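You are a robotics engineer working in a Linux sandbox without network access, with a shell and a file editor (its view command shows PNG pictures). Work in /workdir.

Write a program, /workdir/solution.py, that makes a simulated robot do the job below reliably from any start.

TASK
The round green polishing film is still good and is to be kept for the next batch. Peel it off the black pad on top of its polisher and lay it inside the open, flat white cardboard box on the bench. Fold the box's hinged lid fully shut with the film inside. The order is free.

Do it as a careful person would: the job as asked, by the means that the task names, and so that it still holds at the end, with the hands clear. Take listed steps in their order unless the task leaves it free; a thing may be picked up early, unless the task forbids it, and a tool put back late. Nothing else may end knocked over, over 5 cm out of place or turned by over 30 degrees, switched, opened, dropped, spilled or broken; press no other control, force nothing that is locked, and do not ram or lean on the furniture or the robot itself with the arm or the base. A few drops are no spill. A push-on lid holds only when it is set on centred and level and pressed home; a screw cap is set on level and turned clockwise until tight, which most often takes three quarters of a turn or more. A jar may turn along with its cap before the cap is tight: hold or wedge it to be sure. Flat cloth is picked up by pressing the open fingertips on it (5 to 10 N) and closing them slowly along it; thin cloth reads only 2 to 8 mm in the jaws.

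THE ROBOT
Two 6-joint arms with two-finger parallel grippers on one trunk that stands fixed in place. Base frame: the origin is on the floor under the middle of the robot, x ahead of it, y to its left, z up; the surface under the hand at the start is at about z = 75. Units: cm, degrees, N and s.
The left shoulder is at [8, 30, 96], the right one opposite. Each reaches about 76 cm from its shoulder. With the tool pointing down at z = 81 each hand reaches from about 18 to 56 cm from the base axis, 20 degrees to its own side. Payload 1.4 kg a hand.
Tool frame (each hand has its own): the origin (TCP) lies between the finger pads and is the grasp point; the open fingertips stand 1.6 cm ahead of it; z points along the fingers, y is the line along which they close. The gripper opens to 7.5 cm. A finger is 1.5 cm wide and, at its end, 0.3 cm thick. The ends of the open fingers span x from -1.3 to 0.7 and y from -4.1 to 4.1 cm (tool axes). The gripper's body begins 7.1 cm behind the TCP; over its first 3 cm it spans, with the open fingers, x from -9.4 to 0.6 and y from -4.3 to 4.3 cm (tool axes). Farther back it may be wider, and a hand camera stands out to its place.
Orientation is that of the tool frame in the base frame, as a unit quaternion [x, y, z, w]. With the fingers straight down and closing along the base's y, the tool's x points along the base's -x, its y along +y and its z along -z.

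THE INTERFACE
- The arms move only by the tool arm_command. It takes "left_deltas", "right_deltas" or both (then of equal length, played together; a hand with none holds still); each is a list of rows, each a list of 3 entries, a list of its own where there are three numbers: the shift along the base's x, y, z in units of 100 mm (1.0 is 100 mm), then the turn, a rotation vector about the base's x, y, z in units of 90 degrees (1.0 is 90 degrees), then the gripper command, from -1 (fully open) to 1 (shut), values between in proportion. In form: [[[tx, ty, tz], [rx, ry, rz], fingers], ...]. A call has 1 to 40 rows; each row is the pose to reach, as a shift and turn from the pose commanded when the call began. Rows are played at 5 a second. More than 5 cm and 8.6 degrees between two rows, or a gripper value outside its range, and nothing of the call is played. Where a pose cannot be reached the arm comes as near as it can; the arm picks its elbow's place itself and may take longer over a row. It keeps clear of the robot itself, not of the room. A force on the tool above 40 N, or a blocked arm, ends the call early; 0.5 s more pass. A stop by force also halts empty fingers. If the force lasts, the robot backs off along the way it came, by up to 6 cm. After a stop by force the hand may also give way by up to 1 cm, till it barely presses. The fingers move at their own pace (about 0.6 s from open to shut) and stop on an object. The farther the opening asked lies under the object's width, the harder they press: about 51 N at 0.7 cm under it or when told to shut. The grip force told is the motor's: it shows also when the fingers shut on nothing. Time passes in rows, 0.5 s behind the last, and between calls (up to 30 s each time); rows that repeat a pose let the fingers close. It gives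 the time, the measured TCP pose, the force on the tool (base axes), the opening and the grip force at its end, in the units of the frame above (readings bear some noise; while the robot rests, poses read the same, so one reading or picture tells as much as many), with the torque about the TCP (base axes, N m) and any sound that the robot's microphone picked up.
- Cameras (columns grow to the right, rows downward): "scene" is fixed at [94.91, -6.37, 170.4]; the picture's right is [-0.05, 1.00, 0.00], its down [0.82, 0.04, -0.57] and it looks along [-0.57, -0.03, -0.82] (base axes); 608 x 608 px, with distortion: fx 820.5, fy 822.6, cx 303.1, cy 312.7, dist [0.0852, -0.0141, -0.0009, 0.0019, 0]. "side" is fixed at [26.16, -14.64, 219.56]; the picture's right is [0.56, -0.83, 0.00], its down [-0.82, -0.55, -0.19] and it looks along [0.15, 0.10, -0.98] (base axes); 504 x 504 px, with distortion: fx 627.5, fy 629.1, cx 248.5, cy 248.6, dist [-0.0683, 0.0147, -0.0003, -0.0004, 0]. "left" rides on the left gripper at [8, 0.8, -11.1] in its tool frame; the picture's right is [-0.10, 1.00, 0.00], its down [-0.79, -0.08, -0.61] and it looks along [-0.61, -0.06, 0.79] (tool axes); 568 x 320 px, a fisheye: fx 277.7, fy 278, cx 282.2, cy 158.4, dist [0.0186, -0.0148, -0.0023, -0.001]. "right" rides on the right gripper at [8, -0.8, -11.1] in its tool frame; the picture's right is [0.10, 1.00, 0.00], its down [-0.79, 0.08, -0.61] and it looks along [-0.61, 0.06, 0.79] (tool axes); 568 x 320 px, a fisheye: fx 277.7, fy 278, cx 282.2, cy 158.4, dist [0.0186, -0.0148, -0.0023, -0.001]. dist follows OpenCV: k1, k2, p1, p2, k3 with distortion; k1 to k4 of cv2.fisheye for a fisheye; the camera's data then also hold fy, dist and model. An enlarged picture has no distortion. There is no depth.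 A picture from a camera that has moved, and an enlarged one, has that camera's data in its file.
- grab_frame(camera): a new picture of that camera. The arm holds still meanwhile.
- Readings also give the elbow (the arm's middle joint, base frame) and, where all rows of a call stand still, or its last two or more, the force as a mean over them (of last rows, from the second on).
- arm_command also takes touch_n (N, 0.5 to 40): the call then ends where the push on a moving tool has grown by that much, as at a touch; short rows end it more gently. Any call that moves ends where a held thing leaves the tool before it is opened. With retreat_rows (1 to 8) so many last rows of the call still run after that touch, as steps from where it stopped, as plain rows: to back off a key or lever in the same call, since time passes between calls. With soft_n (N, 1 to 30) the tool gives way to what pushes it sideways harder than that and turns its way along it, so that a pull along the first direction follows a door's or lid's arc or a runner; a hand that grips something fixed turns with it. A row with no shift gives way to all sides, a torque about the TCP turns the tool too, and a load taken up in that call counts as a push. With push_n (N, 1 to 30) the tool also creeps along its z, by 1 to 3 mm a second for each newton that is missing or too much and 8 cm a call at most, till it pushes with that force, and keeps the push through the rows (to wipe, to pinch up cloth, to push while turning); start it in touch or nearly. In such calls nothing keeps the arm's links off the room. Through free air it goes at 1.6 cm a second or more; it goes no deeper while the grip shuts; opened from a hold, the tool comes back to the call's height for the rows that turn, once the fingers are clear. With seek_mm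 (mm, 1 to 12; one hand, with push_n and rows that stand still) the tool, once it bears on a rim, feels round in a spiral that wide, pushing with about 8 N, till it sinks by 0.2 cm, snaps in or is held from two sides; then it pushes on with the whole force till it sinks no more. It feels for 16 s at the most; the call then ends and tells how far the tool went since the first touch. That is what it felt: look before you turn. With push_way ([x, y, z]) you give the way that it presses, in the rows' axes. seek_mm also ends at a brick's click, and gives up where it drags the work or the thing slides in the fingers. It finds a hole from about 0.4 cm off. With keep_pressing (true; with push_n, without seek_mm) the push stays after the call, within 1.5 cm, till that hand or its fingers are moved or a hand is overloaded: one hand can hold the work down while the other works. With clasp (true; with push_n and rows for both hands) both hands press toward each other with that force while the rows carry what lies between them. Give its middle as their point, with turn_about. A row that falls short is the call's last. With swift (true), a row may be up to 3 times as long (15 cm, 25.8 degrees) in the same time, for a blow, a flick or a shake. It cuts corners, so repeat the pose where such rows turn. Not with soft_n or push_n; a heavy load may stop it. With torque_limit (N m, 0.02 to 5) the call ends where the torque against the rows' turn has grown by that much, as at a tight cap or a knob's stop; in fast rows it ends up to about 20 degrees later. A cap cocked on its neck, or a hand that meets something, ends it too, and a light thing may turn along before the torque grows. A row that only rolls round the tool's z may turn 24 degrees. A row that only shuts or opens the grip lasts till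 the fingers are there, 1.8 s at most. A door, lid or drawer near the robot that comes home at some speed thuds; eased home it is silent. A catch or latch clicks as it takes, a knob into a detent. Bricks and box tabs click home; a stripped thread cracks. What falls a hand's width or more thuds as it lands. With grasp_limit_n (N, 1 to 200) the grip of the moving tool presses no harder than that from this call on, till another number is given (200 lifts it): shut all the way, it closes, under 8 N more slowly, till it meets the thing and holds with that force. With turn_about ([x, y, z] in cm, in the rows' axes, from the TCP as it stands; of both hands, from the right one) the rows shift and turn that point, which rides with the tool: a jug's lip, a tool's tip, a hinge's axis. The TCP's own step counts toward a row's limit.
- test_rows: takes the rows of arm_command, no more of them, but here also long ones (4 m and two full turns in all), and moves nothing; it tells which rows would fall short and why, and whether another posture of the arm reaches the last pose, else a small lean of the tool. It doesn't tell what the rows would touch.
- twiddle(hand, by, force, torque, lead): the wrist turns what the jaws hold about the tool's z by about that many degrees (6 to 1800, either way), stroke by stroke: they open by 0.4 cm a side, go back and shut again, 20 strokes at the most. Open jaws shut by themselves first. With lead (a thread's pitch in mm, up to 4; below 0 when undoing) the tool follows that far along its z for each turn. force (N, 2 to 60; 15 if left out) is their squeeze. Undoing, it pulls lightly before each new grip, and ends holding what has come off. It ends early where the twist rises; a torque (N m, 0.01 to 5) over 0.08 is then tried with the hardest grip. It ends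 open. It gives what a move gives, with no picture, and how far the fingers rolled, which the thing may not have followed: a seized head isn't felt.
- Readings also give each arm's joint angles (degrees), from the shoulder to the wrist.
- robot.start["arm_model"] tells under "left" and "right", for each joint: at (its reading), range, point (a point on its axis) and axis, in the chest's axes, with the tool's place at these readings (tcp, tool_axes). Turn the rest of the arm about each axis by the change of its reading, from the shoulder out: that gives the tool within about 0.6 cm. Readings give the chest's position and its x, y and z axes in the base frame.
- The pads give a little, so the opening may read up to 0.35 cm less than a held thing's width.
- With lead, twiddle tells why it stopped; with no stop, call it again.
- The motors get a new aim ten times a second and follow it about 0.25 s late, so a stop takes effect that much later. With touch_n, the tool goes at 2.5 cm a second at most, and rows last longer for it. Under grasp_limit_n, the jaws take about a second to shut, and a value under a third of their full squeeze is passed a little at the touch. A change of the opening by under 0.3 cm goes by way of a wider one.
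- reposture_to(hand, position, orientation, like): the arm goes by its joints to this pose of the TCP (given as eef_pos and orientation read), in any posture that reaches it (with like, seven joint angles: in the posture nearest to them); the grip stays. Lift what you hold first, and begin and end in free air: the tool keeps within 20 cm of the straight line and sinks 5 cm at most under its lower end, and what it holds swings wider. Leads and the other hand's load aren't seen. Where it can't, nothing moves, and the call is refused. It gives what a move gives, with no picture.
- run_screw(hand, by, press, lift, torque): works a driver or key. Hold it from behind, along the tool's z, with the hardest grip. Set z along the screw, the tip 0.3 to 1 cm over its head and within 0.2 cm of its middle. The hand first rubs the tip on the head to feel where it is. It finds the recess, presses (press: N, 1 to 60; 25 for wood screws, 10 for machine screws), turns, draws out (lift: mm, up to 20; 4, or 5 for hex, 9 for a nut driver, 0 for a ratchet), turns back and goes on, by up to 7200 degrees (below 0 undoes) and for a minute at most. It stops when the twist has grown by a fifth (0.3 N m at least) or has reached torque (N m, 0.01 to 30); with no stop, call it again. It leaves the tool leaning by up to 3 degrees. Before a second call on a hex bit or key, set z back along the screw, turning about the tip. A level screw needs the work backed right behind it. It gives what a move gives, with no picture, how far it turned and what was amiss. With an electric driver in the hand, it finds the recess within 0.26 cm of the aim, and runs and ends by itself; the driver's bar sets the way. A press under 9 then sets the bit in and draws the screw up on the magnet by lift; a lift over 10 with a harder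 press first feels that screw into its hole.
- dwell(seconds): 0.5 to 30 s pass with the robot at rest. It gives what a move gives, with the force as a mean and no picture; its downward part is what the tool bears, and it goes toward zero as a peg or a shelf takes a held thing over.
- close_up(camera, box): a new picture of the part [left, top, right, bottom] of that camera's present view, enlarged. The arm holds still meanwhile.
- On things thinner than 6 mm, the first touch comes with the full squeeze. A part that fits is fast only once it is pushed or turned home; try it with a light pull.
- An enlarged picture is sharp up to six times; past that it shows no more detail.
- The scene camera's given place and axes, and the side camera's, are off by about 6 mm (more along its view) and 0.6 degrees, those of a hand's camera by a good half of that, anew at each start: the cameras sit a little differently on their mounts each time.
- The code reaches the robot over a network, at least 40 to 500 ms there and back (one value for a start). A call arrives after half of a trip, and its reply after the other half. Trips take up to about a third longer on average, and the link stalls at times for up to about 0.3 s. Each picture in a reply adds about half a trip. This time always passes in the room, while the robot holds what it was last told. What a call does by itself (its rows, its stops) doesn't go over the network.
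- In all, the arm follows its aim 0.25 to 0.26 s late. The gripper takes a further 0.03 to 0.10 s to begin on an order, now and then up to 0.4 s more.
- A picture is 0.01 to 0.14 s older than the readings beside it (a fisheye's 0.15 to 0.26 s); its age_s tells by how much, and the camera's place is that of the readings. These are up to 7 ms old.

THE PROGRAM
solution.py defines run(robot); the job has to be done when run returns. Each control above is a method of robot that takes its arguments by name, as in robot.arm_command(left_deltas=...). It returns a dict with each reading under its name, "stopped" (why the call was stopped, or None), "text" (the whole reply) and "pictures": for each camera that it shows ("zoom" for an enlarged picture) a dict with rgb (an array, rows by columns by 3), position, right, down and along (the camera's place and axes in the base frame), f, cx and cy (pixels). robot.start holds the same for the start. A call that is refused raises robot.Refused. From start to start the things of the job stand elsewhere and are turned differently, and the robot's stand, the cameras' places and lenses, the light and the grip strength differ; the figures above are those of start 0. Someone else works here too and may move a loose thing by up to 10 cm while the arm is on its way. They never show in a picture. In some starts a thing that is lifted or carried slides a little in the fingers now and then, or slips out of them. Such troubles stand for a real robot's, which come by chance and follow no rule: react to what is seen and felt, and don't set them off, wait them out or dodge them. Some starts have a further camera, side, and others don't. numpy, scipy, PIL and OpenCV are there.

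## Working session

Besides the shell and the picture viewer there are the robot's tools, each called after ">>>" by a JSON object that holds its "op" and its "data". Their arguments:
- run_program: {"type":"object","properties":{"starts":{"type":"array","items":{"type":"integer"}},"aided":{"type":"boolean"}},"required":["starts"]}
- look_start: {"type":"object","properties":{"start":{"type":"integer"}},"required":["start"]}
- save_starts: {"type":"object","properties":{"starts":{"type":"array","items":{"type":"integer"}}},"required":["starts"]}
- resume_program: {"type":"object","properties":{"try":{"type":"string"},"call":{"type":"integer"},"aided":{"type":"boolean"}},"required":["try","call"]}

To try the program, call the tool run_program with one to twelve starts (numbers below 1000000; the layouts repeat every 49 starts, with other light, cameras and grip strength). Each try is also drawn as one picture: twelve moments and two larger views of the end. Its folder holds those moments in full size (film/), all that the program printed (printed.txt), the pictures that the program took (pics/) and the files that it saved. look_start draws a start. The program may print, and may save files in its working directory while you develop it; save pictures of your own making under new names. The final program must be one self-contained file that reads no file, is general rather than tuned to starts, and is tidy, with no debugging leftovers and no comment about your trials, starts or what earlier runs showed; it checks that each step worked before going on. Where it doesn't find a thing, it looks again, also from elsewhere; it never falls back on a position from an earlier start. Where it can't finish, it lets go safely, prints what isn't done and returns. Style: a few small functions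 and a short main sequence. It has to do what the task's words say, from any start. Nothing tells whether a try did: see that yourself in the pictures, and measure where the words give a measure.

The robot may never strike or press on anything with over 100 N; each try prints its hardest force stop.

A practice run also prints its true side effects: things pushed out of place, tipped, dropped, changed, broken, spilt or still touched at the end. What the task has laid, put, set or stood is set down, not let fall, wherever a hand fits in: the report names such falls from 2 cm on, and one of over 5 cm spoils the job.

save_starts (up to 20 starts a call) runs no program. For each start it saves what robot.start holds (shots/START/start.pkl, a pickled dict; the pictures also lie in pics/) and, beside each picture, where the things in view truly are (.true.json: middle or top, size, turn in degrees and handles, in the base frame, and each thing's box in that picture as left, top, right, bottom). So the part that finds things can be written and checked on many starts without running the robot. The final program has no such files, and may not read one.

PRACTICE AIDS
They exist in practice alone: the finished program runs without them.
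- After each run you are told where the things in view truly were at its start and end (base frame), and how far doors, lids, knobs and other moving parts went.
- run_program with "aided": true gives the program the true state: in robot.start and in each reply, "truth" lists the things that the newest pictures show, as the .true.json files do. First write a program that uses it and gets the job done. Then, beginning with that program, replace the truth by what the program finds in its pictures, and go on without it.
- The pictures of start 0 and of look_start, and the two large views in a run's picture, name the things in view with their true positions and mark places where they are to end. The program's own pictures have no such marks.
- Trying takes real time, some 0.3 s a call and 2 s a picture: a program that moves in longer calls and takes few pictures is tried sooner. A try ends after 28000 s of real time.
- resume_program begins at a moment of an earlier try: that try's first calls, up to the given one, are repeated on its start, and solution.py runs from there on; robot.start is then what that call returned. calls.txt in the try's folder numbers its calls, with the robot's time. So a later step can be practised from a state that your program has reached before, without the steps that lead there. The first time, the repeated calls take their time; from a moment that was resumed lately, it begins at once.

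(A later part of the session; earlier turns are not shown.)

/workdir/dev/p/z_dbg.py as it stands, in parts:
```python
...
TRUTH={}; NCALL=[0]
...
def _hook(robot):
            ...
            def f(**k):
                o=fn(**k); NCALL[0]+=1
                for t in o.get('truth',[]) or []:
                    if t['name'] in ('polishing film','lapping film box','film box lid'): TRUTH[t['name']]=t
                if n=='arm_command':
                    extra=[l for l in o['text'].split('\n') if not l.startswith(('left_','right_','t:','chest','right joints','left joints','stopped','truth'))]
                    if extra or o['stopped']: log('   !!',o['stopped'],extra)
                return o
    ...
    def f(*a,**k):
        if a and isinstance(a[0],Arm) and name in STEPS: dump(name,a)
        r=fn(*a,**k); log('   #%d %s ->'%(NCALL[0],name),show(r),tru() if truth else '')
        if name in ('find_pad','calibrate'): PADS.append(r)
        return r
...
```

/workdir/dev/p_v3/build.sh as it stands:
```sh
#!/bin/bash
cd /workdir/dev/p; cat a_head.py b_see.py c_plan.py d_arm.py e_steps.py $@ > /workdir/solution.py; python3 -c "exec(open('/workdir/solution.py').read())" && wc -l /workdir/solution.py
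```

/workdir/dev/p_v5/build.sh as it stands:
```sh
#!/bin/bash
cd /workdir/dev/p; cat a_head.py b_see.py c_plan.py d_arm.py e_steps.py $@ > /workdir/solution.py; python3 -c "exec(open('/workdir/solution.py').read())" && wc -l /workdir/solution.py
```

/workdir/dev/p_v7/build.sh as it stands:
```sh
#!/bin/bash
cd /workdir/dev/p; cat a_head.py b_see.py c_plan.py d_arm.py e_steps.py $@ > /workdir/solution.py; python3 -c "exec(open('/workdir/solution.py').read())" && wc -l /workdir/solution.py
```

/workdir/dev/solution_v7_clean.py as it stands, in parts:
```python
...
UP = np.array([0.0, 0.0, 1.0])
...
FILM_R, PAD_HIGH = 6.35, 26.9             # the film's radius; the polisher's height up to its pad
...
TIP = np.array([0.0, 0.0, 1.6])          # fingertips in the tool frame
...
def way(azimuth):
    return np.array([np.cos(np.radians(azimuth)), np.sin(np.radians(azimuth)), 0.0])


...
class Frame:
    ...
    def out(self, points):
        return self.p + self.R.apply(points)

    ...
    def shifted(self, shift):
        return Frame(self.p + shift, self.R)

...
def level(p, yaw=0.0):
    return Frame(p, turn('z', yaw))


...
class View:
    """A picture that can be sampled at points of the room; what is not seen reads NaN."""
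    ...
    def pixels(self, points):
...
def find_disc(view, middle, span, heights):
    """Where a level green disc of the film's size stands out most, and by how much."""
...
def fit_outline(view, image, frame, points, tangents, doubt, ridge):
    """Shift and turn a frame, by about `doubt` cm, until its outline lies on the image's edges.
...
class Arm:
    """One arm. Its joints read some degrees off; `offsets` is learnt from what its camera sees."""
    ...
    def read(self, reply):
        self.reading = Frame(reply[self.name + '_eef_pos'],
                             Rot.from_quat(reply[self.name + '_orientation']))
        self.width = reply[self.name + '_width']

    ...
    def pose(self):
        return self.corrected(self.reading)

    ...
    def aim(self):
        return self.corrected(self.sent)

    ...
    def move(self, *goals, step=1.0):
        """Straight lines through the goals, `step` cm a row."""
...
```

```bash
cd /workdir/dev/p && python3 t_strokes_all.py | head -62; grep -n "slide_film" /workdir/runs/065_start4026/log.txt | cut -c1-190 | head -30
```

```text
48
nan 048_start2024 r x72 y-1 tilt 77 el 42 air 0.53 nom 1.06 lag0 1.27 lag1 1.33 dz 0.06 dRy -0.6->-2.3 xlag 0.77 tip 2.7 moved nan
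0.60 063_start3032 l x72 y3 tilt 72 el 43 air 0.37 nom 1.03 lag0 1.24 lag1 1.23 dz -0.01 dRy -1.5->-2.4 xlag 0.76 tip 1.9 moved 1.1
0.61 063_start3032 l x71 y3 tilt 72 el 42 air 0.52 nom 0.98 lag0 1.21 lag1 1.17 dz -0.04 dRy -1.3->-2.2 xlag 0.83 tip 2.0 moved 1.2
0.69 063_start3032 l x70 y3 tilt 72 el 43 air 0.12 nom 1.05 lag0 1.27 lag1 1.23 dz -0.04 dRy -1.6->-2.2 xlag 0.83 tip 2.2 moved 1.5
0.72 063_start3004 r x72 y-2 tilt 77 el 43 air 0.32 nom 0.68 lag0 1.26 lag1 1.22 dz -0.04 dRy -1.0->-2.1 xlag 0.71 tip 2.9 moved 2.1
0.73 048_start2033 l x76 y18 tilt 72 el 39 air 0.28 nom 1.46 lag0 1.25 lag1 1.20 dz -0.05 dRy -2.3->-2.5 xlag 0.95 tip 2.0 moved 1.4
0.75 048_start2033 l x77 y17 tilt 72 el 38 air 0.25 nom 1.41 lag0 1.19 lag1 1.20 dz 0.01 dRy -1.9->-2.5 xlag 0.96 tip 1.9 moved 1.4
0.75 048_start2050 l x72 y3 tilt 72 el 41 air 0.51 nom 1.32 lag0 1.27 lag1 1.24 dz -0.03 dRy -1.8->-2.6 xlag 0.84 tip 3.2 moved 2.4
0.77 047_start171 l x74 y15 tilt 72 el 42 air 0.24 nom 1.14 lag0 1.25 lag1 1.23 dz -0.02 dRy -1.6->-2.4 xlag 1.02 tip 1.9 moved 1.5
0.77 048_start2013 r x73 y-7 tilt 72 el 46 air 0.29 nom 1.19 lag0 1.20 lag1 1.20 dz 0.00 dRy -1.5->-2.5 xlag 0.88 tip 3.1 moved 2.4
0.80 047_start212 l x76 y29 tilt 82 el 39 air 0.24 nom 1.16 lag0 1.29 lag1 1.03 dz -0.26 dRy -1.4->-2.8 xlag 1.24 tip 2.4 moved 1.9
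0.80 062_start2025 l x77 y25 tilt 77 el 42 air 0.38 nom 1.53 lag0 1.31 lag1 1.28 dz -0.03 dRy -2.2->-2.7 xlag 0.82 tip 3.1 moved 2.5
0.81 048_start2055 l x77 y31 tilt 82 el 44 air 0.07 nom 1.16 lag0 1.28 lag1 1.20 dz -0.08 dRy -1.8->-2.6 xlag 0.79 tip 1.9 moved 1.6
0.81 048_start2033 l x75 y19 tilt 72 el 40 air 0.21 nom 1.49 lag0 1.26 lag1 1.25 dz -0.01 dRy -2.2->-2.8 xlag 1.03 tip 1.7 moved 1.4
0.81 047_start171 l x73 y16 tilt 72 el 43 air 0.23 nom 1.12 lag0 1.22 lag1 1.23 dz 0.01 dRy -1.9->-2.4 xlag 1.09 tip 1.6 moved 1.3
0.81 048_start2017 r x70 y-6 tilt 72 el 42 air 0.20 nom 0.69 lag0 1.28 lag1 1.17 dz -0.11 dRy -1.3->-2.4 xlag 0.91 tip 2.6 moved 2.1
0.81 048_start2017 r x72 y-6 tilt 72 el 40 air 0.19 nom 0.57 lag0 1.17 lag1 1.02 dz -0.15 dRy -1.2->-2.3 xlag 0.86 tip 2.9 moved 2.4
0.82 062_start2028 r x72 y-29 tilt 82 el 46 air 0.28 nom 1.02 lag0 1.16 lag1 1.19 dz 0.03 dRy -1.0->-2.5 xlag 0.79 tip 2.2 moved 1.8
0.82 047_start171 l x73 y18 tilt 72 el 43 air 0.30 nom 1.15 lag0 1.25 lag1 1.24 dz -0.01 dRy -1.6->-2.4 xlag 1.05 tip 1.7 moved 1.4
0.83 048_start2025 l x77 y25 tilt 77 el 42 air 0.22 nom 1.49 lag0 1.27 lag1 1.25 dz -0.02 dRy -2.1->-2.6 xlag 1.00 tip 3.0 moved 2.5
0.83 048_start2025 l x74 y26 tilt 77 el 47 air 0.27 nom 1.54 lag0 1.30 lag1 1.29 dz -0.01 dRy -1.4->-2.7 xlag 1.00 tip 1.8 moved 1.5
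0.84 047_start171 l x75 y12 tilt 72 el 38 air 0.38 nom 1.13 lag0 1.29 lag1 1.16 dz -0.13 dRy -2.1->-2.6 xlag 1.15 tip 3.7 moved 3.1
0.84 048_start2050 l x69 y4 tilt 72 el 43 air 0.47 nom 1.29 lag0 1.19 lag1 1.23 dz 0.04 dRy -1.8->-2.6 xlag 0.90 tip 2.5 moved 2.1
0.84 063_start3028 r x72 y-7 tilt 72 el 39 air 0.42 nom 0.58 lag0 1.28 lag1 1.08 dz -0.20 dRy -1.0->-2.3 xlag 0.93 tip 4.3 moved 3.6
0.87 063_start3044 r x72 y-8 tilt 72 el 42 air 0.31 nom 0.83 lag0 1.27 lag1 1.24 dz -0.03 dRy -1.2->-2.4 xlag 0.72 tip 4.4 moved 3.8
0.87 048_start2044 r x67 y-12 tilt 66 el 60 air 0.05 nom 1.01 lag0 1.23 lag1 1.21 dz -0.02 dRy -1.2->-2.6 xlag 0.93 tip 4.3 moved 3.7
0.87 063_start3000 r x72 y-8 tilt 72 el 43 air 0.35 nom 0.64 lag0 1.17 lag1 1.01 dz -0.16 dRy -1.2->-2.1 xlag 0.70 tip 4.4 moved 3.8
0.87 048_start2013 r x71 y-8 tilt 72 el 46 air 0.26 nom 1.22 lag0 1.23 lag1 1.19 dz -0.04 dRy -0.9->-2.1 xlag 0.79 tip 2.5 moved 2.2
0.88 063_start3040 r x72 y-7 tilt 72 el 44 air 0.42 nom 1.37 lag0 1.25 lag1 1.26 dz 0.01 dRy -1.2->-2.5 xlag 0.85 tip 4.3 moved 3.8
0.89 048_start2055 l x76 y32 tilt 82 el 43 air 0.34 nom 1.19 lag0 1.27 lag1 1.28 dz 0.01 dRy -1.4->-2.7 xlag 0.94 tip 2.9 moved 2.6
0.89 048_start2028 r x74 y-28 tilt 82 el 44 air 0.32 nom 1.11 lag0 1.29 lag1 1.25 dz -0.04 dRy -1.1->-2.6 xlag 0.92 tip 2.9 moved 2.6
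0.90 063_start3020 r x72 y-7 tilt 72 el 45 air 0.38 nom 1.17 lag0 1.30 lag1 1.24 dz -0.06 dRy -1.3->-2.6 xlag 0.91 tip 4.3 moved 3.9
0.91 048_start2038 r x68 y-3 tilt 72 el 51 air 0.04 nom 0.92 lag0 1.22 lag1 1.15 dz -0.07 dRy -0.9->-2.2 xlag 0.86 tip 4.0 moved 3.6
0.91 063_start3012 l x66 y4 tilt 66 el 48 air 0.41 nom 1.33 lag0 1.28 lag1 1.29 dz 0.01 dRy -1.6->-2.6 xlag 0.95 tip 4.5 moved 4.1
...
0.91 063_start3008 r x72 y-29 tilt 82 el 46 air 0.13 nom 0.70 lag0 1.28 lag1 1.22 dz -0.06 dRy -1.8->-2.9 xlag 0.79 tip 2.0 moved 1.8
0.93 048_start2021 r x72 y-6 tilt 72 el 41 air 0.48 nom 0.89 lag0 1.27 lag1 1.21 dz -0.06 dRy -1.8->-2.5 xlag 0.81 tip 4.5 moved 4.2
0.99 063_start3016 l x67 y3 tilt 72 el 54 air 0.16 nom 0.86 lag0 1.32 lag1 1.21 dz -0.11 dRy -1.4->-2.5 xlag 0.86 tip 4.2 moved 4.2
39:#25 slide_film:692 r t 52.2 cmd [ 60.55  -6.43 111.21] lag [-0.23 -0.1   0.11] dR [-0.2  0.2  0.5] w 0.0 F [-10.1  -5.7  -6. ] cl 7.3 el 49
40:#26 slide_film:693 r t 55.1 cmd [ 67.55  -6.56 104.71] lag [-0.41 -0.04  0.27] dR [-0.   0.2 -0.1] w 0.0 F [-5.7 -1.1 -0.4] cl 3.4 el 39
41:#27 slide_film:694 r t 56.5 cmd [ 67.55  -6.56 103.51] lag [-0.25  0.05  0.9 ] dR [ 0.4 -0.5 -0.1] w 0.0 F [0.5 1.5 2.2] cl 3.4 el 40
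42:#28 slide_film:695+ r t 57.6 cmd [ 67.55  -6.56 103.11] lag [-0.2   0.07  0.97] dR [ 0.5 -0.6 -0.2] w 0.0 F [0.9 0.7 2.5] cl 3.4 el 42
43:#29 slide_film:695+ r t 58.6 cmd [ 67.55  -6.56 102.78] lag [-0.11  0.11  1.29] dR [ 0.7 -1.2 -0.1] w 0.0 F [1.5 0.9 2.4] cl 3.3 el 43
44:#30 slide_film:696+ r t 61.7 cmd [ 64.71  -6.58 102.78] lag [ 0.69 -0.03  1.19] dR [ 1.1 -2.3 -0.1] w 0.0 F [7.6 2.3 1.7] cl 3.4 el 45
45:#31 slide_film:696+ r t 63.2 cmd [ 63.91  -6.45 102.78] lag [ 0.81 -0.11  1.15] dR [ 0.8 -2.3 -0.2] w 0.0 F [5.8 2.4 1.2] cl 4.2 el 56
46:#32 slide_film:697 r t 65.7 cmd [ 64.6   -6.48 107.21] lag [-0.13 -0.15  0.46] dR [-0.1 -0.6 -0.1] w 0.0 F [-6.5 -4.2 -1.8] cl 4.2 el 45
49:#34 slide_film:699 r t 67.7 cmd [ 60.55  -6.43 111.21] lag [ 0.4   0.01 -0.54] dR [-0.3  0.3  0.4] w 0.0 F [4.7 2.  0.8] cl 5.4 el 46
56:#38 slide_film:692 r t 77.2 cmd [ 60.84  -6.67 111.21] lag [-0.31 -0.12  0.05] dR [-0.4  0.3  0.6] w 0.0 F [-3.6 -2.  -1.1] cl 7.1 el 49
57:#39 slide_film:693 r t 80.1 cmd [ 67.84  -6.8  104.71] lag [-0.62 -0.05  0.09] dR [-0.2  0.4 -0.1] w 0.0 F [-9.4 -3.5 -2.9] cl 3.6 el 38
58:#40 slide_film:694 r t 81.8 cmd [ 67.84  -6.8  103.51] lag [-0.27  0.03  0.86] dR [ 0.4 -0.6 -0.1] w 0.0 F [1.  1.6 2.3] cl 3.6 el 39
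59:#41 slide_film:695+ r t 82.8 cmd [ 67.84  -6.8  103.07] lag [-0.17  0.11  1.03] dR [ 0.6 -1.  -0.1] w 0.0 F [1.6 2.1 2.3] cl 3.4 el 42
60:#42 slide_film:695+ r t 83.7 cmd [ 67.84  -6.8  102.79] lag [-0.06  0.13  1.27] dR [ 0.7 -1.2 -0.1] w 0.0 F [1.6 2.4 1.5] cl 3.3 el 43
61:#43 slide_film:696+ r t 86.5 cmd [ 65.25  -6.49 102.79] lag [ 0.87 -0.14  1.2 ] dR [ 1.1 -2.6 -0.1] w 0.0 F [6.6 1.8 2.6] cl 3.4 el 44
62:#44 slide_film:696+ r t 87.9 cmd [ 64.32  -6.22 102.79] lag [ 0.77 -0.31  1.15] dR [ 0.7 -2.3 -0.4] w 0.0 F [6.4 1.7 2.1] cl 3.8 el 54
63:#45 slide_film:696+ r t 88.8 cmd [ 64.42  -6.05 102.79] lag [ 0.64 -0.43  1.12] dR [ 0.7 -2.3 -0.6] w 0.0 F [-2.9 -2.5 -0.2] cl 3.8 el 55
64:#46 slide_film:697 r t 91.2 cmd [ 65.19  -6.36 107.21] lag [-0.15 -0.18  0.45] dR [-0.1 -0.6 -0.3] w 0.0 F [-1.1 -1.5 -2.5] cl 3.8 el 43
67:#48 slide_film:699 r t 93.3 cmd [ 60.84  -6.67 111.21] lag [ 0.41  0.11 -0.39] dR [-0.2  0.1  0.4] w 0.0 F [5.2 2.7 2. ] cl 5.0 el 44
73:   #51 slide_film -> <[ 67.77  -6.91 102.18] yaw 0.2 tilt [-0.6 -0.2]> TRUE film [67.5, -7.3, 101.9] top 101.9 box [42.5, -14.5, 75.7] yaw 90.0 tilt 0 hinge 180 lid 125.0
```

```bash
cd /workdir/dev/p && cat > x_lift.py <<'E'
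def film_now(robot):
    robot.grab_frame(camera='scene'); f=TRUTH['polishing film']; return np.array(f['centre']),f['top_z']
def zoom(arm):
    v=View(arm.robot.grab_frame(camera='scene')['pictures']['scene']); X=arm.pose.out(TIP); u,w=v.pixels(X); Q=9*v.focal[0]/np.linalg.norm(X-v.eye)
    arm.robot.close_up(camera='scene',box=[int(max(0,u-Q)),int(max(0,w-Q)),int(min(608,u+Q)),int(min(608,w+Q))])
def run(robot):
    _hook(robot)
    arm=max((Arm(robot,1),Arm(robot,-1)),key=lambda a:a.reading.p[0]); arm.opening=0
    arm.move(arm.aim.shifted(4.4*UP),step=.5)
    zoom(arm); print('after',*film_now(robot))
E
./build.sh z_dbg.py x_lift.py; sed -n 25,62p /workdir/runs/064_start4018/calls.txt | tr '\n' ';'
```

```text
1039 /workdir/solution.py
25 53.1 s arm_command;26 56.0 s arm_command;27 57.7 s arm_command;28 58.5 s arm_command;29 59.6 s arm_command;30 62.8 s arm_command;31 64.2 s arm_command;32 65.1 s arm_command;33 67.6 s arm_command;34 67.8 s grab_frame;35 69.8 s arm_command;36 74.1 s arm_command;37 74.3 s grab_frame;38 74.6 s close_up;39 79.5 s arm_command;40 82.3 s arm_command;41 84.0 s arm_command;42 85.1 s arm_command;43 86.2 s arm_command;44 88.7 s arm_command;45 90.2 s arm_command;46 92.8 s arm_command;47 93.0 s grab_frame;48 95.1 s arm_command;49 97.0 s arm_command;50 97.2 s grab_frame;51 99.2 s arm_command;52 104.0 s arm_command;53 105.1 s arm_command;54 106.0 s arm_command;55 109.1 s arm_command;56 111.6 s arm_command;57 113.9 s arm_command;58 114.1 s grab_frame;59 116.1 s arm_command;60 119.8 s arm_command;61 121.1 s arm_command;62 122.0 s arm_command;
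```

>>> {"op": "resume_program", "data": {"try": "064_start4026", "call": 45, "aided": true}}

```text
start 4026: the program ran to its end; ended at 90 s after 4 calls; force stops 0; side effects: none; picture: runs/066_start4026/film.png
truly, at the start (base frame, cm): polishing film middle [71.8, -6.9, 101.9]; lapping film box middle [42.5, -14.5, 75.7], turned 90.0 degrees; film box lid middle [31.4, -14.6, 82.3], turned to 125.0 degrees (shut 0.0, open 125.0); start key middle [55.4, 36.2, 87.0], slid to -0.0 (shut 0.0, open 0.1); mains switch middle [53.4, 33.4, 78.5], turned to 12.0 degrees (shut -12.0, open 12.0); waste water tub middle [51.0, -38.5, 80.0], turned -90.0 degrees; short-tailed cable coil middle [37.4, 42.3, 76.1], turned -90.0 degrees; clear key middle [55.4, 38.4, 87.0], slid to -0.0 (shut 0.0, open 0.1); jog key middle [55.4, 40.6, 87.0], slid to -0.0 (shut 0.0, open 0.1); down key middle [55.4, 42.9, 87.0], slid to -0.0 (shut 0.0, open 0.1); up key middle [55.4, 45.1, 87.0], slid to -0.0 (shut 0.0, open 0.1); mains switch middle [53.9, -15.2, 78.5], turned to 12.0 degrees (shut -12.0, open 12.0); mode key middle [55.4, 47.4, 87.0], slid to -0.0 (shut 0.0, open 0.1); start key middle [55.9, -12.5, 87.0], slid to -0.0 (shut 0.0, open 0.1); masking tape roll middle [59.4, 22.3, 76.0], turned -60.0 degrees; bottle cap middle [56.3, 11.7, 90.2], turned -70.0 degrees
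truly, at the end (base frame, cm): polishing film middle [67.3, -7.2, 101.9]; lapping film box middle [42.5, -14.5, 75.7], turned 90.0 degrees; film box lid middle [31.4, -14.6, 82.3], turned to 125.0 degrees (shut 0.0, open 125.0); rubber polishing pad middle [71.8, -6.9, 101.6], turned -90.0 degrees; platen crank middle [71.1, -7.2, 100.0], turned to 0.0 degrees (shut 0.0, open 360.0); platen middle [71.8, -6.9, 100.8], turned to -0.0 degrees (shut 0.0, open 360.0); front left clamp lever middle [61.4, 3.6, 104.3], turned to 0.0 degrees (shut 0.0, open 115.0); front right clamp lever middle [61.9, -17.9, 104.3], turned to 0.0 degrees (shut 0.0, open 115.0); back left clamp lever middle [80.8, 3.4, 104.3], turned to 0.0 degrees (shut 0.0, open 115.0); second fibre polisher middle [68.6, -7.2, 91.2], turned -91.0 degrees; back right clamp lever middle [80.1, -18.1, 104.3], turned to 0.0 degrees (shut 0.0, open 115.0); down key middle [56.0, -5.8, 87.0], slid to -0.0 (shut 0.0, open 0.1); jog key middle [56.0, -8.0, 87.0], slid to -0.0 (shut 0.0, open 0.1); up key middle [56.0, -3.5, 87.0], slid to -0.0 (shut 0.0, open 0.1); clear key middle [55.9, -10.3, 87.0], slid to -0.0 (shut 0.0, open 0.1); mode key middle [56.1, -1.3, 87.0], slid to -0.0 (shut 0.0, open 0.1)
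truly, parts that move: film box lid turns from 0 (shut) to 125 (open) degrees: 125 at the start, 125 to 125 on the way, 125 at the end; start key slides from 0 (shut) to 1 (open) mm: -0 at the start, -0 to -0 on the way, -0 at the end; mains switch turns from -12 (shut) to 12 (open) degrees: 12 at the start, 12 to 12 on the way, 12 at the end; clear key slides from 0 (shut) to 1 (open) mm: -0 at the start, -0 to -0 on the way, -0 at the end; jog key slides from 0 (shut) to 1 (open) mm: -0 at the start, -0 to -0 on the way, -0 at the end; down key slides from 0 (shut) to 1 (open) mm: -0 at the start, -0 to -0 on the way, -0 at the end; up key slides from 0 (shut) to 1 (open) mm: -0 at the start, -0 to -0 on the way, -0 at the end; mains switch turns from -12 (shut) to 12 (open) degrees: 12 at the start, 12 to 12 on the way, 12 at the end
after [ 67.3  -7.2 101.9] 101.9
```

```bash
cd /workdir/dev/p && cat > x_lift0.py <<'E'
def run(robot):
    _hook(robot); print('after',*film_now(robot))
E
./build.sh z_dbg.py x_lift.py x_lift0.py; cat /workdir/runs/066_start4026/log.txt; tail -8 /workdir/runs/066_start4026/calls.txt
```

```text
1041 /workdir/solution.py
#1 run:1038 r t 89.1 cmd [ 65.52  -6.93 106.07] lag [-0.6   0.26 -1.29] dR [-1.1  2.3  0.3] w 0.02 F [2.2 1.3 0.4] cl 9.0 el 45
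42 81.7 s arm_command
43 84.4 s arm_command
44 85.8 s arm_command
45 86.7 s arm_command
46 89.1 s arm_command
47 89.2 s grab_frame
48 89.5 s close_up
49 89.7 s grab_frame
```

>>> {"op": "resume_program", "data": {"try": "064_start4026", "call": 46, "aided": true}}

```text
start 4026: the program ran to its end; ended at 89 s after 1 calls; force stops 0; side effects: none; picture: runs/067_start4026/film.png
truly, at the start (base frame, cm): polishing film middle [71.8, -6.9, 101.9]; lapping film box middle [42.5, -14.5, 75.7], turned 90.0 degrees; film box lid middle [31.4, -14.6, 82.3], turned to 125.0 degrees (shut 0.0, open 125.0); start key middle [55.4, 36.2, 87.0], slid to -0.0 (shut 0.0, open 0.1); mains switch middle [53.4, 33.4, 78.5], turned to 12.0 degrees (shut -12.0, open 12.0); waste water tub middle [51.0, -38.5, 80.0], turned -90.0 degrees; short-tailed cable coil middle [37.4, 42.3, 76.1], turned -90.0 degrees; clear key middle [55.4, 38.4, 87.0], slid to -0.0 (shut 0.0, open 0.1); jog key middle [55.4, 40.6, 87.0], slid to -0.0 (shut 0.0, open 0.1); down key middle [55.4, 42.9, 87.0], slid to -0.0 (shut 0.0, open 0.1); up key middle [55.4, 45.1, 87.0], slid to -0.0 (shut 0.0, open 0.1); mains switch middle [53.9, -15.2, 78.5], turned to 12.0 degrees (shut -12.0, open 12.0); mode key middle [55.4, 47.4, 87.0], slid to -0.0 (shut 0.0, open 0.1); start key middle [55.9, -12.5, 87.0], slid to -0.0 (shut 0.0, open 0.1); masking tape roll middle [59.4, 22.3, 76.0], turned -60.0 degrees; bottle cap middle [56.3, 11.7, 90.2], turned -70.0 degrees
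truly, at the end (base frame, cm): polishing film middle [67.4, -7.3, 101.9]; lapping film box middle [42.5, -14.5, 75.7], turned 90.0 degrees; film box lid middle [31.4, -14.6, 82.3], turned to 125.0 degrees (shut 0.0, open 125.0); rubber polishing pad middle [71.8, -6.9, 101.6], turned -90.0 degrees; platen middle [71.8, -6.9, 100.8], turned to -0.0 degrees (shut 0.0, open 360.0); front left clamp lever middle [61.4, 3.6, 104.3], turned to 0.0 degrees (shut 0.0, open 115.0); front right clamp lever middle [61.9, -17.9, 104.3], turned to 0.0 degrees (shut 0.0, open 115.0); back left clamp lever middle [80.8, 3.4, 104.3], turned to 0.0 degrees (shut 0.0, open 115.0); back right clamp lever middle [80.1, -18.1, 104.3], turned to 0.0 degrees (shut 0.0, open 115.0); second fibre polisher middle [68.6, -7.2, 91.2], turned -91.0 degrees; down key middle [56.0, -5.8, 87.0], slid to -0.0 (shut 0.0, open 0.1); jog key middle [56.0, -8.0, 87.0], slid to -0.0 (shut 0.0, open 0.1); up key middle [56.0, -3.5, 87.0], slid to -0.0 (shut 0.0, open 0.1); clear key middle [55.9, -10.3, 87.0], slid to -0.0 (shut 0.0, open 0.1); mode key middle [56.1, -1.3, 87.0], slid to -0.0 (shut 0.0, open 0.1); start key middle [55.9, -12.5, 87.0], slid to -0.0 (shut 0.0, open 0.1)
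truly, parts that move: film box lid turns from 0 (shut) to 125 (open) degrees: 125 at the start, 125 to 125 on the way, 125 at the end; start key slides from 0 (shut) to 1 (open) mm: -0 at the start, -0 to -0 on the way, -0 at the end; mains switch turns from -12 (shut) to 12 (open) degrees: 12 at the start, 12 to 12 on the way, 12 at the end; clear key slides from 0 (shut) to 1 (open) mm: -0 at the start, -0 to -0 on the way, -0 at the end; jog key slides from 0 (shut) to 1 (open) mm: -0 at the start, -0 to -0 on the way, -0 at the end; down key slides from 0 (shut) to 1 (open) mm: -0 at the start, -0 to -0 on the way, -0 at the end; up key slides from 0 (shut) to 1 (open) mm: -0 at the start, -0 to -0 on the way, -0 at the end; mains switch turns from -12 (shut) to 12 (open) degrees: 12 at the start, 12 to 12 on the way, 12 at the end
after [ 67.4  -7.3 101.9] 101.9
```

```bash
cd /workdir && cp dev/solution_v7_clean.py solution.py; for d in runs/060* runs/061_* runs/062_*; do echo "$d $(stat -c %y $d/solution.py | cut -c12-19) $(stat -c %y $d/film.png | cut -c12-19) $(tail -1 $d/calls.txt)"; done; for r in 049_start2024 051_start2038 052_start2024 053_start2038 054_start2038 056_start2010 057_start2013 058_start2013 059_start2013 060_start2013; do echo "== $r"; cat runs/$r/printed.txt | head -3 | cut -c1-200; grep -h "EXP\|TRUE" runs/$r/log.txt | head -4 | cut -c1-140; done
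```

```text
runs/060_start2013 02:08:37 00:00:00 69 113.1 s close_up
runs/061_start2010 02:12:20 00:00:00 899 1410.6 s arm_command
runs/061_start2013 02:11:34 00:00:00 830 1422.0 s arm_command
runs/061_start2017 02:12:18 00:00:00 190 314.9 s arm_command
runs/061_start2024 02:11:34 00:00:00 658 1255.1 s arm_command
runs/061_start2025 02:11:32 00:00:00 607 1438.2 s arm_command
runs/061_start2028 02:12:19 00:00:00 482 997.6 s arm_command
runs/061_start2033 02:12:15 00:00:00 805 3186.7 s arm_command
runs/061_start2038 02:11:34 00:00:00 477 789.4 s arm_command
runs/062_start2010 03:16:54 00:00:00 62 132.5 s arm_command
runs/062_start2025 03:16:54 00:00:00 93 212.7 s arm_command
runs/062_start2028 03:16:54 00:00:00 88 214.8 s arm_command
== 049_start2024
TRUE film [69.9, -2.4, 101.9] top 101.9 box [42.8, -10.0, 75.7] yaw -27.0 tilt 0 hinge 63 lid 124.8
SHOT pressed TRUE film [69.9, -2.4, 101.9] top 101.9 box [42.8, -10.0, 75.7] yaw -27.0 tilt 0 hinge 63 lid 124.8
SHOT pressed TRUE film [69.9, -2.4, 101.9] top 101.9 box [42.8, -10.0, 75.7] yaw -27.0 tilt 0 hinge 63 lid 124.8
SHOT lifted TRUE film [69.7, -2.4, 101.9] top 101.9 box [42.8, -10.0, 75.7] yaw -27.0 tilt 0 hinge 63 lid 124.8
== 051_start2038
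TRUE film [67.0, -1.9, 103.9] top 104.7 box [35.3, -0.8, 75.7] yaw -180.0 tilt 0 hinge -90 lid 125.0
END TRUE film [67.0, -1.9, 103.9] top 104.8 box [35.3, -0.8, 75.7] yaw -180.0 tilt 0 hinge -90 lid 125.0
== 052_start2024
== 053_start2038
TRUE film [67.0, -1.9, 103.9] top 104.7 box [35.3, -0.8, 75.7] yaw -180.0 tilt 0 hinge -90 lid 125.0
EXP remedy press [ 67.   -1.9 103.8] 104.7 still
EXP remedy back [ 66.8  -1.9 105.1] 105.9 still
EXP remedy flick [ 66.9  -1.9 105.5] 106.3 still
== 054_start2038
TRUE film [67.0, -1.9, 103.9] top 104.7 box [35.3, -0.8, 75.7] yaw -180.0 tilt 0 hinge -90 lid 125.0
EXP remedy strip [ 66.9  -2.4 104.6] 106.9 still
EXP remedy steep [ 66.8  -3.  103.3] 105.4 still
EXP remedy strip [ 67.3  -3.9 101.9] 102.0 FREE
== 056_start2010
done
TRUE film [66.6, 7.9, 101.9] top 101.9 box [39.3, 0.6, 75.7] yaw 174.0 tilt 0 hinge -97 lid 125.0
   #6 sight_film -> <[ 66.56   7.58 102.13] yaw 0.2 tilt [-0.1  0.1]> TRUE film [66.6, 7.9, 101.9] top 101.9 box [39.3, 0.6, 75.7] yaw 174.0
   #21 sight_film -> <[ 62.35   8.37 102.11] yaw 1.4 tilt [-0.8  0.3]> TRUE film [62.4, 8.8, 101.9] top 101.9 box [39.3, 0.6, 75.7] yaw 174.
   #21 slide_film -> <[ 62.35   8.37 102.11] yaw 1.4 tilt [-0.8  0.3]> TRUE film [62.4, 8.8, 101.9] top 101.9 box [39.3, 0.6, 75.7] yaw 174.
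== 057_start2013
<run_path>.GiveUp: the film is not seen on its pad
TRUE film [71.4, -6.0, 106.5] top 111.7 box [41.7, -2.8, 75.7] yaw 14.0 tilt 0 hinge 104 lid 125.0
   #6 sight_film -> None TRUE film [58.5, -11.0, 110.3] top 115.8 box [41.7, -2.8, 75.7] yaw 14.0 tilt 0 hinge 104 lid 125.0
   #9 sight_film -> None TRUE film [57.0, -11.9, 115.9] top 121.4 box [41.7, -2.8, 75.7] yaw 14.0 tilt 0 hinge 104 lid 125.0
   #12 sight_film -> None TRUE film [52.9, -13.5, 110.2] top 115.8 box [41.7, -2.8, 75.7] yaw 14.0 tilt 0 hinge 104 lid 125.0
== 058_start2013
<run_path>.GiveUp: the film is not seen on its pad
TRUE film [71.4, -6.0, 106.5] top 111.7 box [41.7, -2.8, 75.7] yaw 14.0 tilt 0 hinge 104 lid 125.0
   #22 sight_film -> None TRUE film [58.9, -11.4, 110.3] top 115.5 box [41.7, -2.8, 75.7] yaw 14.0 tilt 0 hinge 104 lid 125.0
   #25 sight_film -> None TRUE film [56.8, -11.9, 115.5] top 121.1 box [41.7, -2.8, 75.7] yaw 14.0 tilt 0 hinge 104 lid 125.0
   #28 sight_film -> None TRUE film [53.0, -13.5, 110.3] top 115.8 box [41.7, -2.8, 75.7] yaw 14.0 tilt 0 hinge 104 lid 125.0
== 059_start2013
IndexError: list index out of range
TRUE film [71.4, -6.0, 106.5] top 111.7 box [41.7, -2.8, 75.7] yaw 14.0 tilt 0 hinge 104 lid 125.0
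EXP start [71.5, -6.6, 108.0] 113.5 in tool [-0.62 -0.21  3.45] w 0.01
END TRUE film [71.5, -6.7, 107.9] top 113.5 box [41.7, -2.8, 75.7] yaw 14.0 tilt 0 hinge 104 lid 125.0
== 060_start2013
TRUE film [71.4, -6.0, 106.5] top 111.7 box [41.7, -2.8, 75.7] yaw 14.0 tilt 0 hinge 104 lid 125.0
EXP start [71.5, -6.6, 108.0] 113.5 in tool [-0.62 -0.21  3.45] w 0.01
EXP open3 [71.8, -8.9, 101.9] 101.9 in tool [ 5.12 -2.57  5.66] w 3.01
EXP pressed [72.2, -8.8, 101.9] 101.9 in tool [-0.51 -2.69  3.94] w 1.04
```

```bash
cd /workdir && for d in runs/055_* runs/061_*; do grep -B9 CLING $d/log.txt | grep -v "^   \|^--" | cut -c1-150 | head -12; echo; done | head -90
```

```text
#38 stroke:1020 l t 67.8 cmd [ 59.66   7.87 104.74] lag [-0.02  0.27  0.8 ] dR [-0.1 -0.5  0.3] w 0.0 F [ 1.6 -1.2  3.5] cl 4.0 el 69
#39 stroke:1020 l t 69.4 cmd [ 59.66   7.87 103.54] lag [-0.06  0.23  0.89] dR [-0.  -0.5  0.2] w 0.0 F [ 1.  -0.3  2. ] cl 3.8 el 74
#40 stroke:1020+ l t 70.7 cmd [ 59.66   7.87 102.93] lag [-0.01  0.2   0.82] dR [-0.  -0.4  0.2] w 0.0 F [ 0.4 -1.2  2.4] cl 3.8 el 76
#41 stroke:1020+ l t 72.0 cmd [ 59.66   7.87 102.25] lag [-0.01  0.17  0.89] dR [-0.  -0.5  0.2] w 0.0 F [ 0.2 -0.3  2.1] cl 3.6 el 78
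#42 stroke:1020+ l t 73.2 cmd [ 59.66   7.87 101.64] lag [0.21 0.07 1.43] dR [-0.7 -1.6  0.2] w 0.0 F [-0.2  0.2  2.8] cl 3.0 el 79
#43 stroke:1021+ l t 76.1 cmd [ 62.25   7.3  101.64] lag [-0.06 -0.14  1.39] dR [-1.  -1.9  0.2] w 0.0 F [-8.8  4.7 -0.6] cl 3.0 el 71
#44 stroke:1021+ l t 77.2 cmd [ 62.52   7.51 101.64] lag [-0.22 -0.27  1.41] dR [-1.1 -1.9 -0.1] w 0.0 F [-7.1  3.2 -0.4] cl 3.0 el 70
#45 stroke:1021+ l t 78.1 cmd [ 62.68   7.64 101.64] lag [-0.14 -0.41  1.39] dR [-1.4 -1.9 -0.3] w 0.0 F [-6.3  1.7 -0.4] cl 3.0 el 70
#46 stroke:1022 l t 80.7 cmd [ 62.46   7.37 106.24] lag [ 0.04 -0.12 -0.49] dR [-0.1  0.3 -0.3] w 0.0 F [-2.9  1.9 -2.2] cl 3.0 el 62
EXP in 72 1.5 [ 66.6   7.9 104.1] 106.7 CLING
#226 stroke:1020 l t 372.5 cmd [ 59.56   7.87 104.62] lag [ 0.11  0.17 -0.07] dR [-0.4  0.3  0.4] w 0.0 F [ 3.2 -1.7  1.5] cl 4.1 el 78
#227 stroke:1020 l t 373.9 cmd [ 59.56   7.87 103.42] lag [0.04 0.21 0.53] dR [-0.7 -0.2  0.3] w 0.0 F [ 3.4 -2.5  2.2] cl 4.0 el 81

#36 stroke:1032 r t 72.2 cmd [ 65.56  -7.02 108.09] lag [-0.02 -0.08  0.58] dR [-0.1 -0.5 -0.2] w 0.0 F [0.7 0.1 0.2] cl 4.5 el 43
#38 stroke:1020 r t 74.2 cmd [ 65.76  -7.02 104.59] lag [-0.15 -0.14  0.15] dR [-0.5  0.3 -0.3] w 0.0 F [3.3 1.7 1.6] cl 4.0 el 44
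#39 stroke:1020 r t 76.0 cmd [ 65.76  -7.02 103.39] lag [-0.11 -0.14  0.33] dR [-0.3 -0.  -0.1] w 0.0 F [2.2 0.6 1.4] cl 3.8 el 52
#40 stroke:1020+ r t 77.6 cmd [ 65.76  -7.02 102.22] lag [-0.05 -0.02  0.9 ] dR [-0.  -0.4 -0.2] w 0.0 F [ 0.2 -0.1  2.7] cl 3.7 el 54
#41 stroke:1020+ r t 78.8 cmd [ 65.76  -7.02 101.63] lag [ 0.11 -0.01  1.51] dR [ 0.3 -1.4 -0.2] w 0.0 F [ 0.2 -0.1  1.5] cl 3.1 el 57
#42 stroke:1021+ r t 81.5 cmd [ 68.04  -6.41 101.63] lag [0.   0.15 1.38] dR [ 0.5 -1.6 -0.4] w 0.0 F [-8.5 -4.2  0.7] cl 2.7 el 46
#43 stroke:1021+ r t 82.5 cmd [ 68.16  -6.57 101.63] lag [-0.08  0.28  1.39] dR [ 0.5 -1.6 -0.2] w 0.0 F [-7.1 -2.4 -1. ] cl 2.7 el 46
#44 stroke:1021+ r t 83.4 cmd [ 68.24  -6.7  101.63] lag [-0.1   0.35  1.38] dR [ 0.7 -1.6  0. ] w 0.0 F [-9.7 -4.3  1.1] cl 2.8 el 46
#45 stroke:1022 r t 86.0 cmd [ 68.16  -6.42 106.09] lag [-0.08  0.05  0.49] dR [ 0.2 -0.3 -0. ] w 0.0 F [-13.1  -6.2  -4.6] cl 2.8 el 34
EXP in 72 1.5 [ 71.   -7.8 106.6] 108.7 CLING


#209 stroke:1022 r t 339.0 cmd [ 60.53  -2.74 106.13] lag [-0.05 -0.27  0.12] dR [ 0.1 -0.3 -0.4] w 0.01 F [-0.6 -1.5 -2.2] cl 3.9 el 57
#210 stroke:1020 r t 340.2 cmd [ 60.73  -2.74 104.63] lag [-0.08 -0.21  1.05] dR [ 0.4 -0.7 -0.4] w 0.01 F [1.  0.9 2.6] cl 4.0 el 56
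#211 stroke:1020 r t 341.9 cmd [ 60.73  -2.74 103.43] lag [-0.08 -0.19  0.78] dR [ 0.2 -0.4 -0.4] w 0.01 F [0.6 2.  2.6] cl 3.8 el 60
#212 stroke:1020+ r t 343.5 cmd [ 60.73  -2.74 102.12] lag [ 0.08 -0.11  1.16] dR [ 0.7 -1.  -0.3] w 0.01 F [2.8 2.3 3.5] cl 3.6 el 62
#213 stroke:1020+ r t 344.9 cmd [ 60.73  -2.74 101.18] lag [0.26 0.04 2.02] dR [ 1.5 -2.3 -0.5] w 0.01 F [0.8 1.8 3.3] cl 2.7 el 64
#214 stroke:1021+ r t 348.1 cmd [ 63.77  -2.63 101.18] lag [-0.15  0.27  2.06] dR [ 1.7 -2.4 -0.3] w 0.01 F [-6.2 -3.2 -0.5] cl 2.7 el 55
#215 stroke:1021+ r t 349.1 cmd [ 64.17  -2.86 101.18] lag [-0.2   0.42  2.04] dR [ 1.8 -2.4  0.1] w 0.01 F [-11.7  -4.8  -0.2] cl 2.7 el 54
#216 stroke:1021+ r t 349.9 cmd [ 64.23  -3.01 101.18] lag [-0.22  0.57  2.05] dR [ 1.8 -2.4  0.1] w 0.01 F [-6.  -2.4  1.1] cl 2.7 el 54
#217 stroke:1022 r t 352.5 cmd [ 64.03  -2.59 106.13] lag [-0.21  0.01  0.27] dR [ 0.5 -0.2  0.1] w 0.01 F [-6.7 -5.3 -3.8] cl 2.9 el 43
EXP in 72 2.1 [ 66.4  -2.2 104.4] 105.1 CLING




#273 stroke:1041 r t 479.6 cmd [ 65.75  -7.03 103.42] lag [-0.08  0.15  0.75] dR [ 0.1 -0.4 -0.2] w 0.0 F [ 2.9 -0.2  2. ] cl 3.8 el 52
#274 stroke:1041+ r t 480.8 cmd [ 65.75  -7.03 102.87] lag [-0.04  0.13  0.93] dR [ 0.2 -0.6 -0.1] w 0.0 F [0.7 0.6 2.1] cl 3.8 el 54
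#275 stroke:1041+ r t 481.9 cmd [ 65.75  -7.03 102.5 ] lag [-0.03  0.12  0.99] dR [ 0.2 -0.7 -0.1] w 0.0 F [0.9 0.5 0.9] cl 3.8 el 55
#276 stroke:1041+ r t 483.1 cmd [ 65.75  -7.03 102.19] lag [-0.05  0.14  1.  ] dR [ 0.2 -0.7 -0.1] w 0.0 F [-0.2  0.4  2.9] cl 3.7 el 56
#277 stroke:1041+ r t 484.2 cmd [ 65.75  -7.03 101.89] lag [-0.04  0.16  1.11] dR [ 0.3 -0.7 -0.2] w 0.0 F [-0.7  0.1  1.3] cl 3.4 el 57
#278 stroke:1041+ r t 485.2 cmd [ 65.75  -7.03 101.7 ] lag [0.02 0.21 1.29] dR [ 0.5 -1.2 -0.2] w 0.0 F [1.8 0.5 2.6] cl 3.2 el 57
#279 stroke:1042+ r t 488.5 cmd [ 68.97  -6.63 101.7 ] lag [-0.13  0.39  1.27] dR [ 0.9 -1.5 -0.2] w 0.0 F [-8.5 -3.8  0.2] cl 2.3 el 42
#280 stroke:1042+ r t 489.5 cmd [ 69.12  -6.81 101.7 ] lag [-0.15  0.33  1.29] dR [ 0.9 -1.5 -0.2] w 0.0 F [-5.4 -3.3  0.4] cl 2.5 el 42
#281 stroke:1043 r t 492.1 cmd [ 68.99  -6.42 106.12] lag [0.02 0.12 0.48] dR [ 0.4 -0.6 -0.1] w 0.0 F [-7.6 -2.8 -3.2] cl 2.5 el 28
EXP in 72 1.3 [ 70.9  -7.5 104.8] 106.8 CLING

#133 stroke:1041 r t 217.1 cmd [ 65.25  -5.54 103.52] lag [-0.13 -0.05  1.01] dR [ 0.3 -0.6 -0.2] w 0.01 F [4.6 2.8 4.1] cl 3.8 el 48
#134 stroke:1041+ r t 218.0 cmd [ 65.25  -5.54 103.23] lag [-0.15 -0.12  0.91] dR [ 0.2 -0.5 -0.2] w 0.01 F [2.4 2.  2.6] cl 3.8 el 50
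#135 stroke:1041+ r t 219.0 cmd [ 65.25  -5.54 102.84] lag [-0.16 -0.09  0.98] dR [ 0.2 -0.6 -0.2] w 0.01 F [1.1 1.4 3. ] cl 3.8 el 51
#136 stroke:1041+ r t 220.1 cmd [ 65.25  -5.54 102.52] lag [-0.14 -0.05  1.14] dR [ 0.3 -0.8 -0.3] w 0.01 F [-2.6 -1.7  1.9] cl 3.8 el 52
#137 stroke:1041+ r t 220.9 cmd [ 65.25  -5.54 102.36] lag [-0.05 -0.06  1.32] dR [ 0.5 -1.  -0.1] w 0.01 F [0.6 0.1 3. ] cl 3.8 el 52
#138 stroke:1042+ r t 224.2 cmd [ 68.2   -4.85 102.36] lag [-0.31  0.24  1.42] dR [ 0.9 -1.6 -0.4] w 0.01 F [-14.3  -6.9   0. ] cl 2.3 el 37
#139 stroke:1042+ r t 225.2 cmd [ 68.46  -5.16 102.36] lag [-0.29  0.47  1.46] dR [ 1.1 -1.8  0.1] w 0.01 F [-8.3 -3.   0.1] cl 2.3 el 36
#140 stroke:1042+ r t 226.1 cmd [ 68.44  -5.38 102.36] lag [-0.21  0.66  1.48] dR [ 1.2 -1.6  0.2] w 0.01 F [-3.7 -0.1  0.9] cl 2.6 el 37
#141 stroke:1043 r t 228.3 cmd [ 68.15  -4.92 106.22] lag [-0.19  0.13  0.41] dR [ 0.6 -0.4  0.3] w 0.01 F [-6.8 -3.7 -1.9] cl 2.7 el 25
EXP in 72 1.3 [ 71.9  -6.9 104.1] 106.1 CLING

#597 stroke:1042+ r t 1140.4 cmd [ 65.17  -2.46 102.33] lag [0.11 0.79 1.27] dR [ 1.6 -2.2 -0.1] w 0.0 F [7.8 4.8 1.6] cl 3.1 el 29
#598 stroke:1042+ r t 1141.7 cmd [ 64.84  -2.27 102.33] lag [0.12 0.73 1.2 ] dR [ 1.4 -2.1 -0.2] w 0.0 F [ 0.1 -0.9  1.3] cl 3.5 el 46
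#599 stroke:1043 r t 1144.3 cmd [ 64.95  -1.48 106.41] lag [-0.46  0.43  0.54] dR [ 0.3 -0.5  0.1] w 0.0 F [-7.2 -5.9 -2.8] cl 3.8 el 32
#600 stroke:1041 r t 1145.8 cmd [ 65.06  -1.48 104.79] lag [-0.38  0.68 -1.01] dR [-0.2  1.2  0.1] w 0.0 F [-2.3 -2.5 -0.9] cl 4.1 el 43
#601 stroke:1041 r t 1147.7 cmd [ 65.06  -1.48 103.59] lag [-0.2   0.77 -0.04] dR [ 0.6 -0.1 -0. ] w 0.0 F [6.6 4.1 0.6] cl 4.0 el 48
#602 stroke:1041+ r t 1149.7 cmd [ 65.06  -1.48 102.06] lag [-0.06  0.88  1.37] dR [ 1.8 -2.  -0. ] w 0.0 F [5.7 3.8 1.6] cl 3.1 el 50
#603 stroke:1042+ r t 1152.8 cmd [ 67.71  -1.43 102.06] lag [-0.63  0.83  1.4 ] dR [ 1.4 -1.6 -0.2] w 0.0 F [-9.2 -5.1 -0.5] cl 3.0 el 41
#604 stroke:1042+ r t 1154.3 cmd [ 68.29  -1.38 102.06] lag [-0.66  0.79  1.44] dR [ 1.4 -1.6 -0.2] w 0.0 F [-7.8 -4.7 -0.7] cl 2.7 el 37
#605 stroke:1043 r t 1157.2 cmd [ 67.66  -0.55 106.29] lag [-0.45  0.44  0.72] dR [ 0.7 -0.6  0. ] w 0.0 F [3.4 0.  1.9] cl 2.4 el 25
EXP in 77 1.5 [ 71.9  -3.1 104.1] 106.1 CLING




#419 stroke:1043 r t 666.1 cmd [ 60.56  -2.72 106.13] lag [ 0.11 -0.21  0.11] dR [ 0.3 -0.5 -0.2] w 0.0 F [-8.  -5.2 -3.3] cl 4.0 el 56
#420 stroke:1041 r t 667.4 cmd [ 60.76  -2.72 104.63] lag [ 0.11 -0.1   0.61] dR [ 0.5 -0.5 -0.1] w 0.0 F [0.9 0.8 2.1] cl 4.0 el 56
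#421 stroke:1041 r t 669.0 cmd [ 60.76  -2.72 103.43] lag [ 0.12 -0.1   0.77] dR [ 0.6 -0.6 -0. ] w 0.0 F [-0.3  0.5  2.6] cl 3.8 el 59
#422 stroke:1041+ r t 670.2 cmd [ 60.76  -2.72 102.7 ] lag [ 0.13 -0.08  0.82] dR [ 0.6 -0.5 -0.2] w 0.0 F [ 0.3 -0.3  2.2] cl 3.8 el 62
#423 stroke:1041+ r t 671.4 cmd [ 60.76  -2.72 102.01] lag [ 0.28 -0.03  1.32] dR [ 1.1 -1.4 -0.1] w 0.0 F [0.2 0.4 2.7] cl 3.5 el 63
#424 stroke:1041+ r t 672.2 cmd [ 60.76  -2.72 101.84] lag [ 0.32 -0.01  1.47] dR [ 1.2 -1.6 -0.2] w 0.0 F [ 0.3 -0.1  2.5] cl 3.3 el 64
#425 stroke:1042+ r t 675.3 cmd [ 63.73  -2.48 101.84] lag [0.17 0.21 1.45] dR [ 1.6 -2.  -0.3] w 0.0 F [-10.1  -6.4   0.1] cl 2.6 el 54
#426 stroke:1042+ r t 676.5 cmd [ 63.88  -2.69 101.84] lag [0.16 0.28 1.52] dR [ 1.8 -2.   0. ] w 0.0 F [0.4 1.1 1.2] cl 2.7 el 54
#427 stroke:1043 r t 679.0 cmd [ 64.05  -2.49 106.13] lag [ 0.11 -0.11  0.22] dR [ 0.7 -0.3 -0.2] w 0.0 F [-8.8 -5.7 -4.7] cl 2.8 el 42
EXP in 72 1.5 [ 66.   -2.2 104.6] 106.2 CLING
```

```bash
cd /workdir && ls runs/064_start4026/film; cat > dev/p/t_warp.py <<'E'
import json,numpy as np
from PIL import Image
exec(open('/workdir/dev/solution_v7_clean.py').read())
np.set_printoptions(precision=2,suppress=True)
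def load(d,n):
    j=json.load(open(f'{d}/{n}.json')); j['rgb']=np.array(Image.open(f'{d}/{n}.png').convert('RGB')); return j
d='/workdir/runs/064_start4026/pics'
print({k:v for k,v in load(d,'030_zoom').items() if k!='rgb'})
for n in ['026_zoom','030_zoom','048_zoom','078_zoom','094_zoom','098_zoom','110_zoom','115_zoom','129_zoom','133_zoom','145_zoom','149_zoom']:
    v=View(load(d,n))
    score,disc=find_disc(v,np.array([70,-7,102]),7,102+np.linspace(-6,6,13))
    normals=np.array([way(a) for a in range(0,360,6)])
    film,clear=fit_outline(v,v.filmy,level(disc),FILM_R*normals,np.cross(UP,normals)*.3,2,False)
    print(n,'eye',v.eye,'film',film.p,'tilt',np.degrees(film.R.apply(UP)[:2]),'clear %.2f'%clear.mean())
E
python3 dev/p/t_warp.py
```

```text
00_0s.png
01_24s.png
02_37s.png
03_57s.png
04_77s.png
05_96s.png
06_108s.png
07_131s.png
08_158s.png
09_189s.png
10_212s.png
11_236s.png
{'position': [48.68, -21.7, 118.91], 'right': [-0.4978, -0.1806, -0.8483], 'down': [-0.6664, 0.7056, 0.2409], 'along': [0.555, 0.6853, -0.4716], 'f': 660.7, 'cx': 148.0, 'cy': 454.1, 'age_s': 0.171}
026_zoom eye [ 46.73 -21.79 119.03] film [71.85 -7.02 99.53] tilt [3.47 0.85] clear 0.77
030_zoom eye [ 48.68 -21.7  118.91] film [71.84 -7.14 99.67] tilt [3.57 0.82] clear 0.76
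048_zoom eye [ 49.17 -21.52 118.44] film [69.69 -7.55 99.9 ] tilt [3.43 0.78] clear 0.75
078_zoom eye [ 49.03 -21.62 118.42] film [72.29 -4.72 98.35] tilt [-0.38 -2.06] clear 0.57
094_zoom eye [ 49.16 -21.41 118.34] film [ 66.7   -7.82 100.51] tilt [2.69 1.2 ] clear 0.55
098_zoom eye [ 47.95 -18.24 110.86] film [ 66.3   -7.76 100.72] tilt [2.11 2.98] clear 0.54
110_zoom eye [ 48.72 -21.75 118.97] film [ 66.59  -7.82 100.46] tilt [2.61 1.48] clear 0.56
115_zoom eye [ 47.96 -18.09 110.81] film [ 66.44  -7.75 100.64] tilt [2.06 2.9 ] clear 0.55
129_zoom eye [ 48.67 -21.77 118.98] film [ 66.68  -7.82 100.41] tilt [2.73 1.25] clear 0.56
133_zoom eye [ 47.88 -18.44 110.87] film [ 66.16  -7.83 100.75] tilt [2.01 3.22] clear 0.54
145_zoom eye [ 48.69 -21.74 119.04] film [ 66.65  -7.8  100.45] tilt [2.64 1.43] clear 0.55
149_zoom eye [ 48.   -18.27 110.81] film [ 66.39  -7.76 100.69] tilt [2.07 2.97] clear 0.54
```

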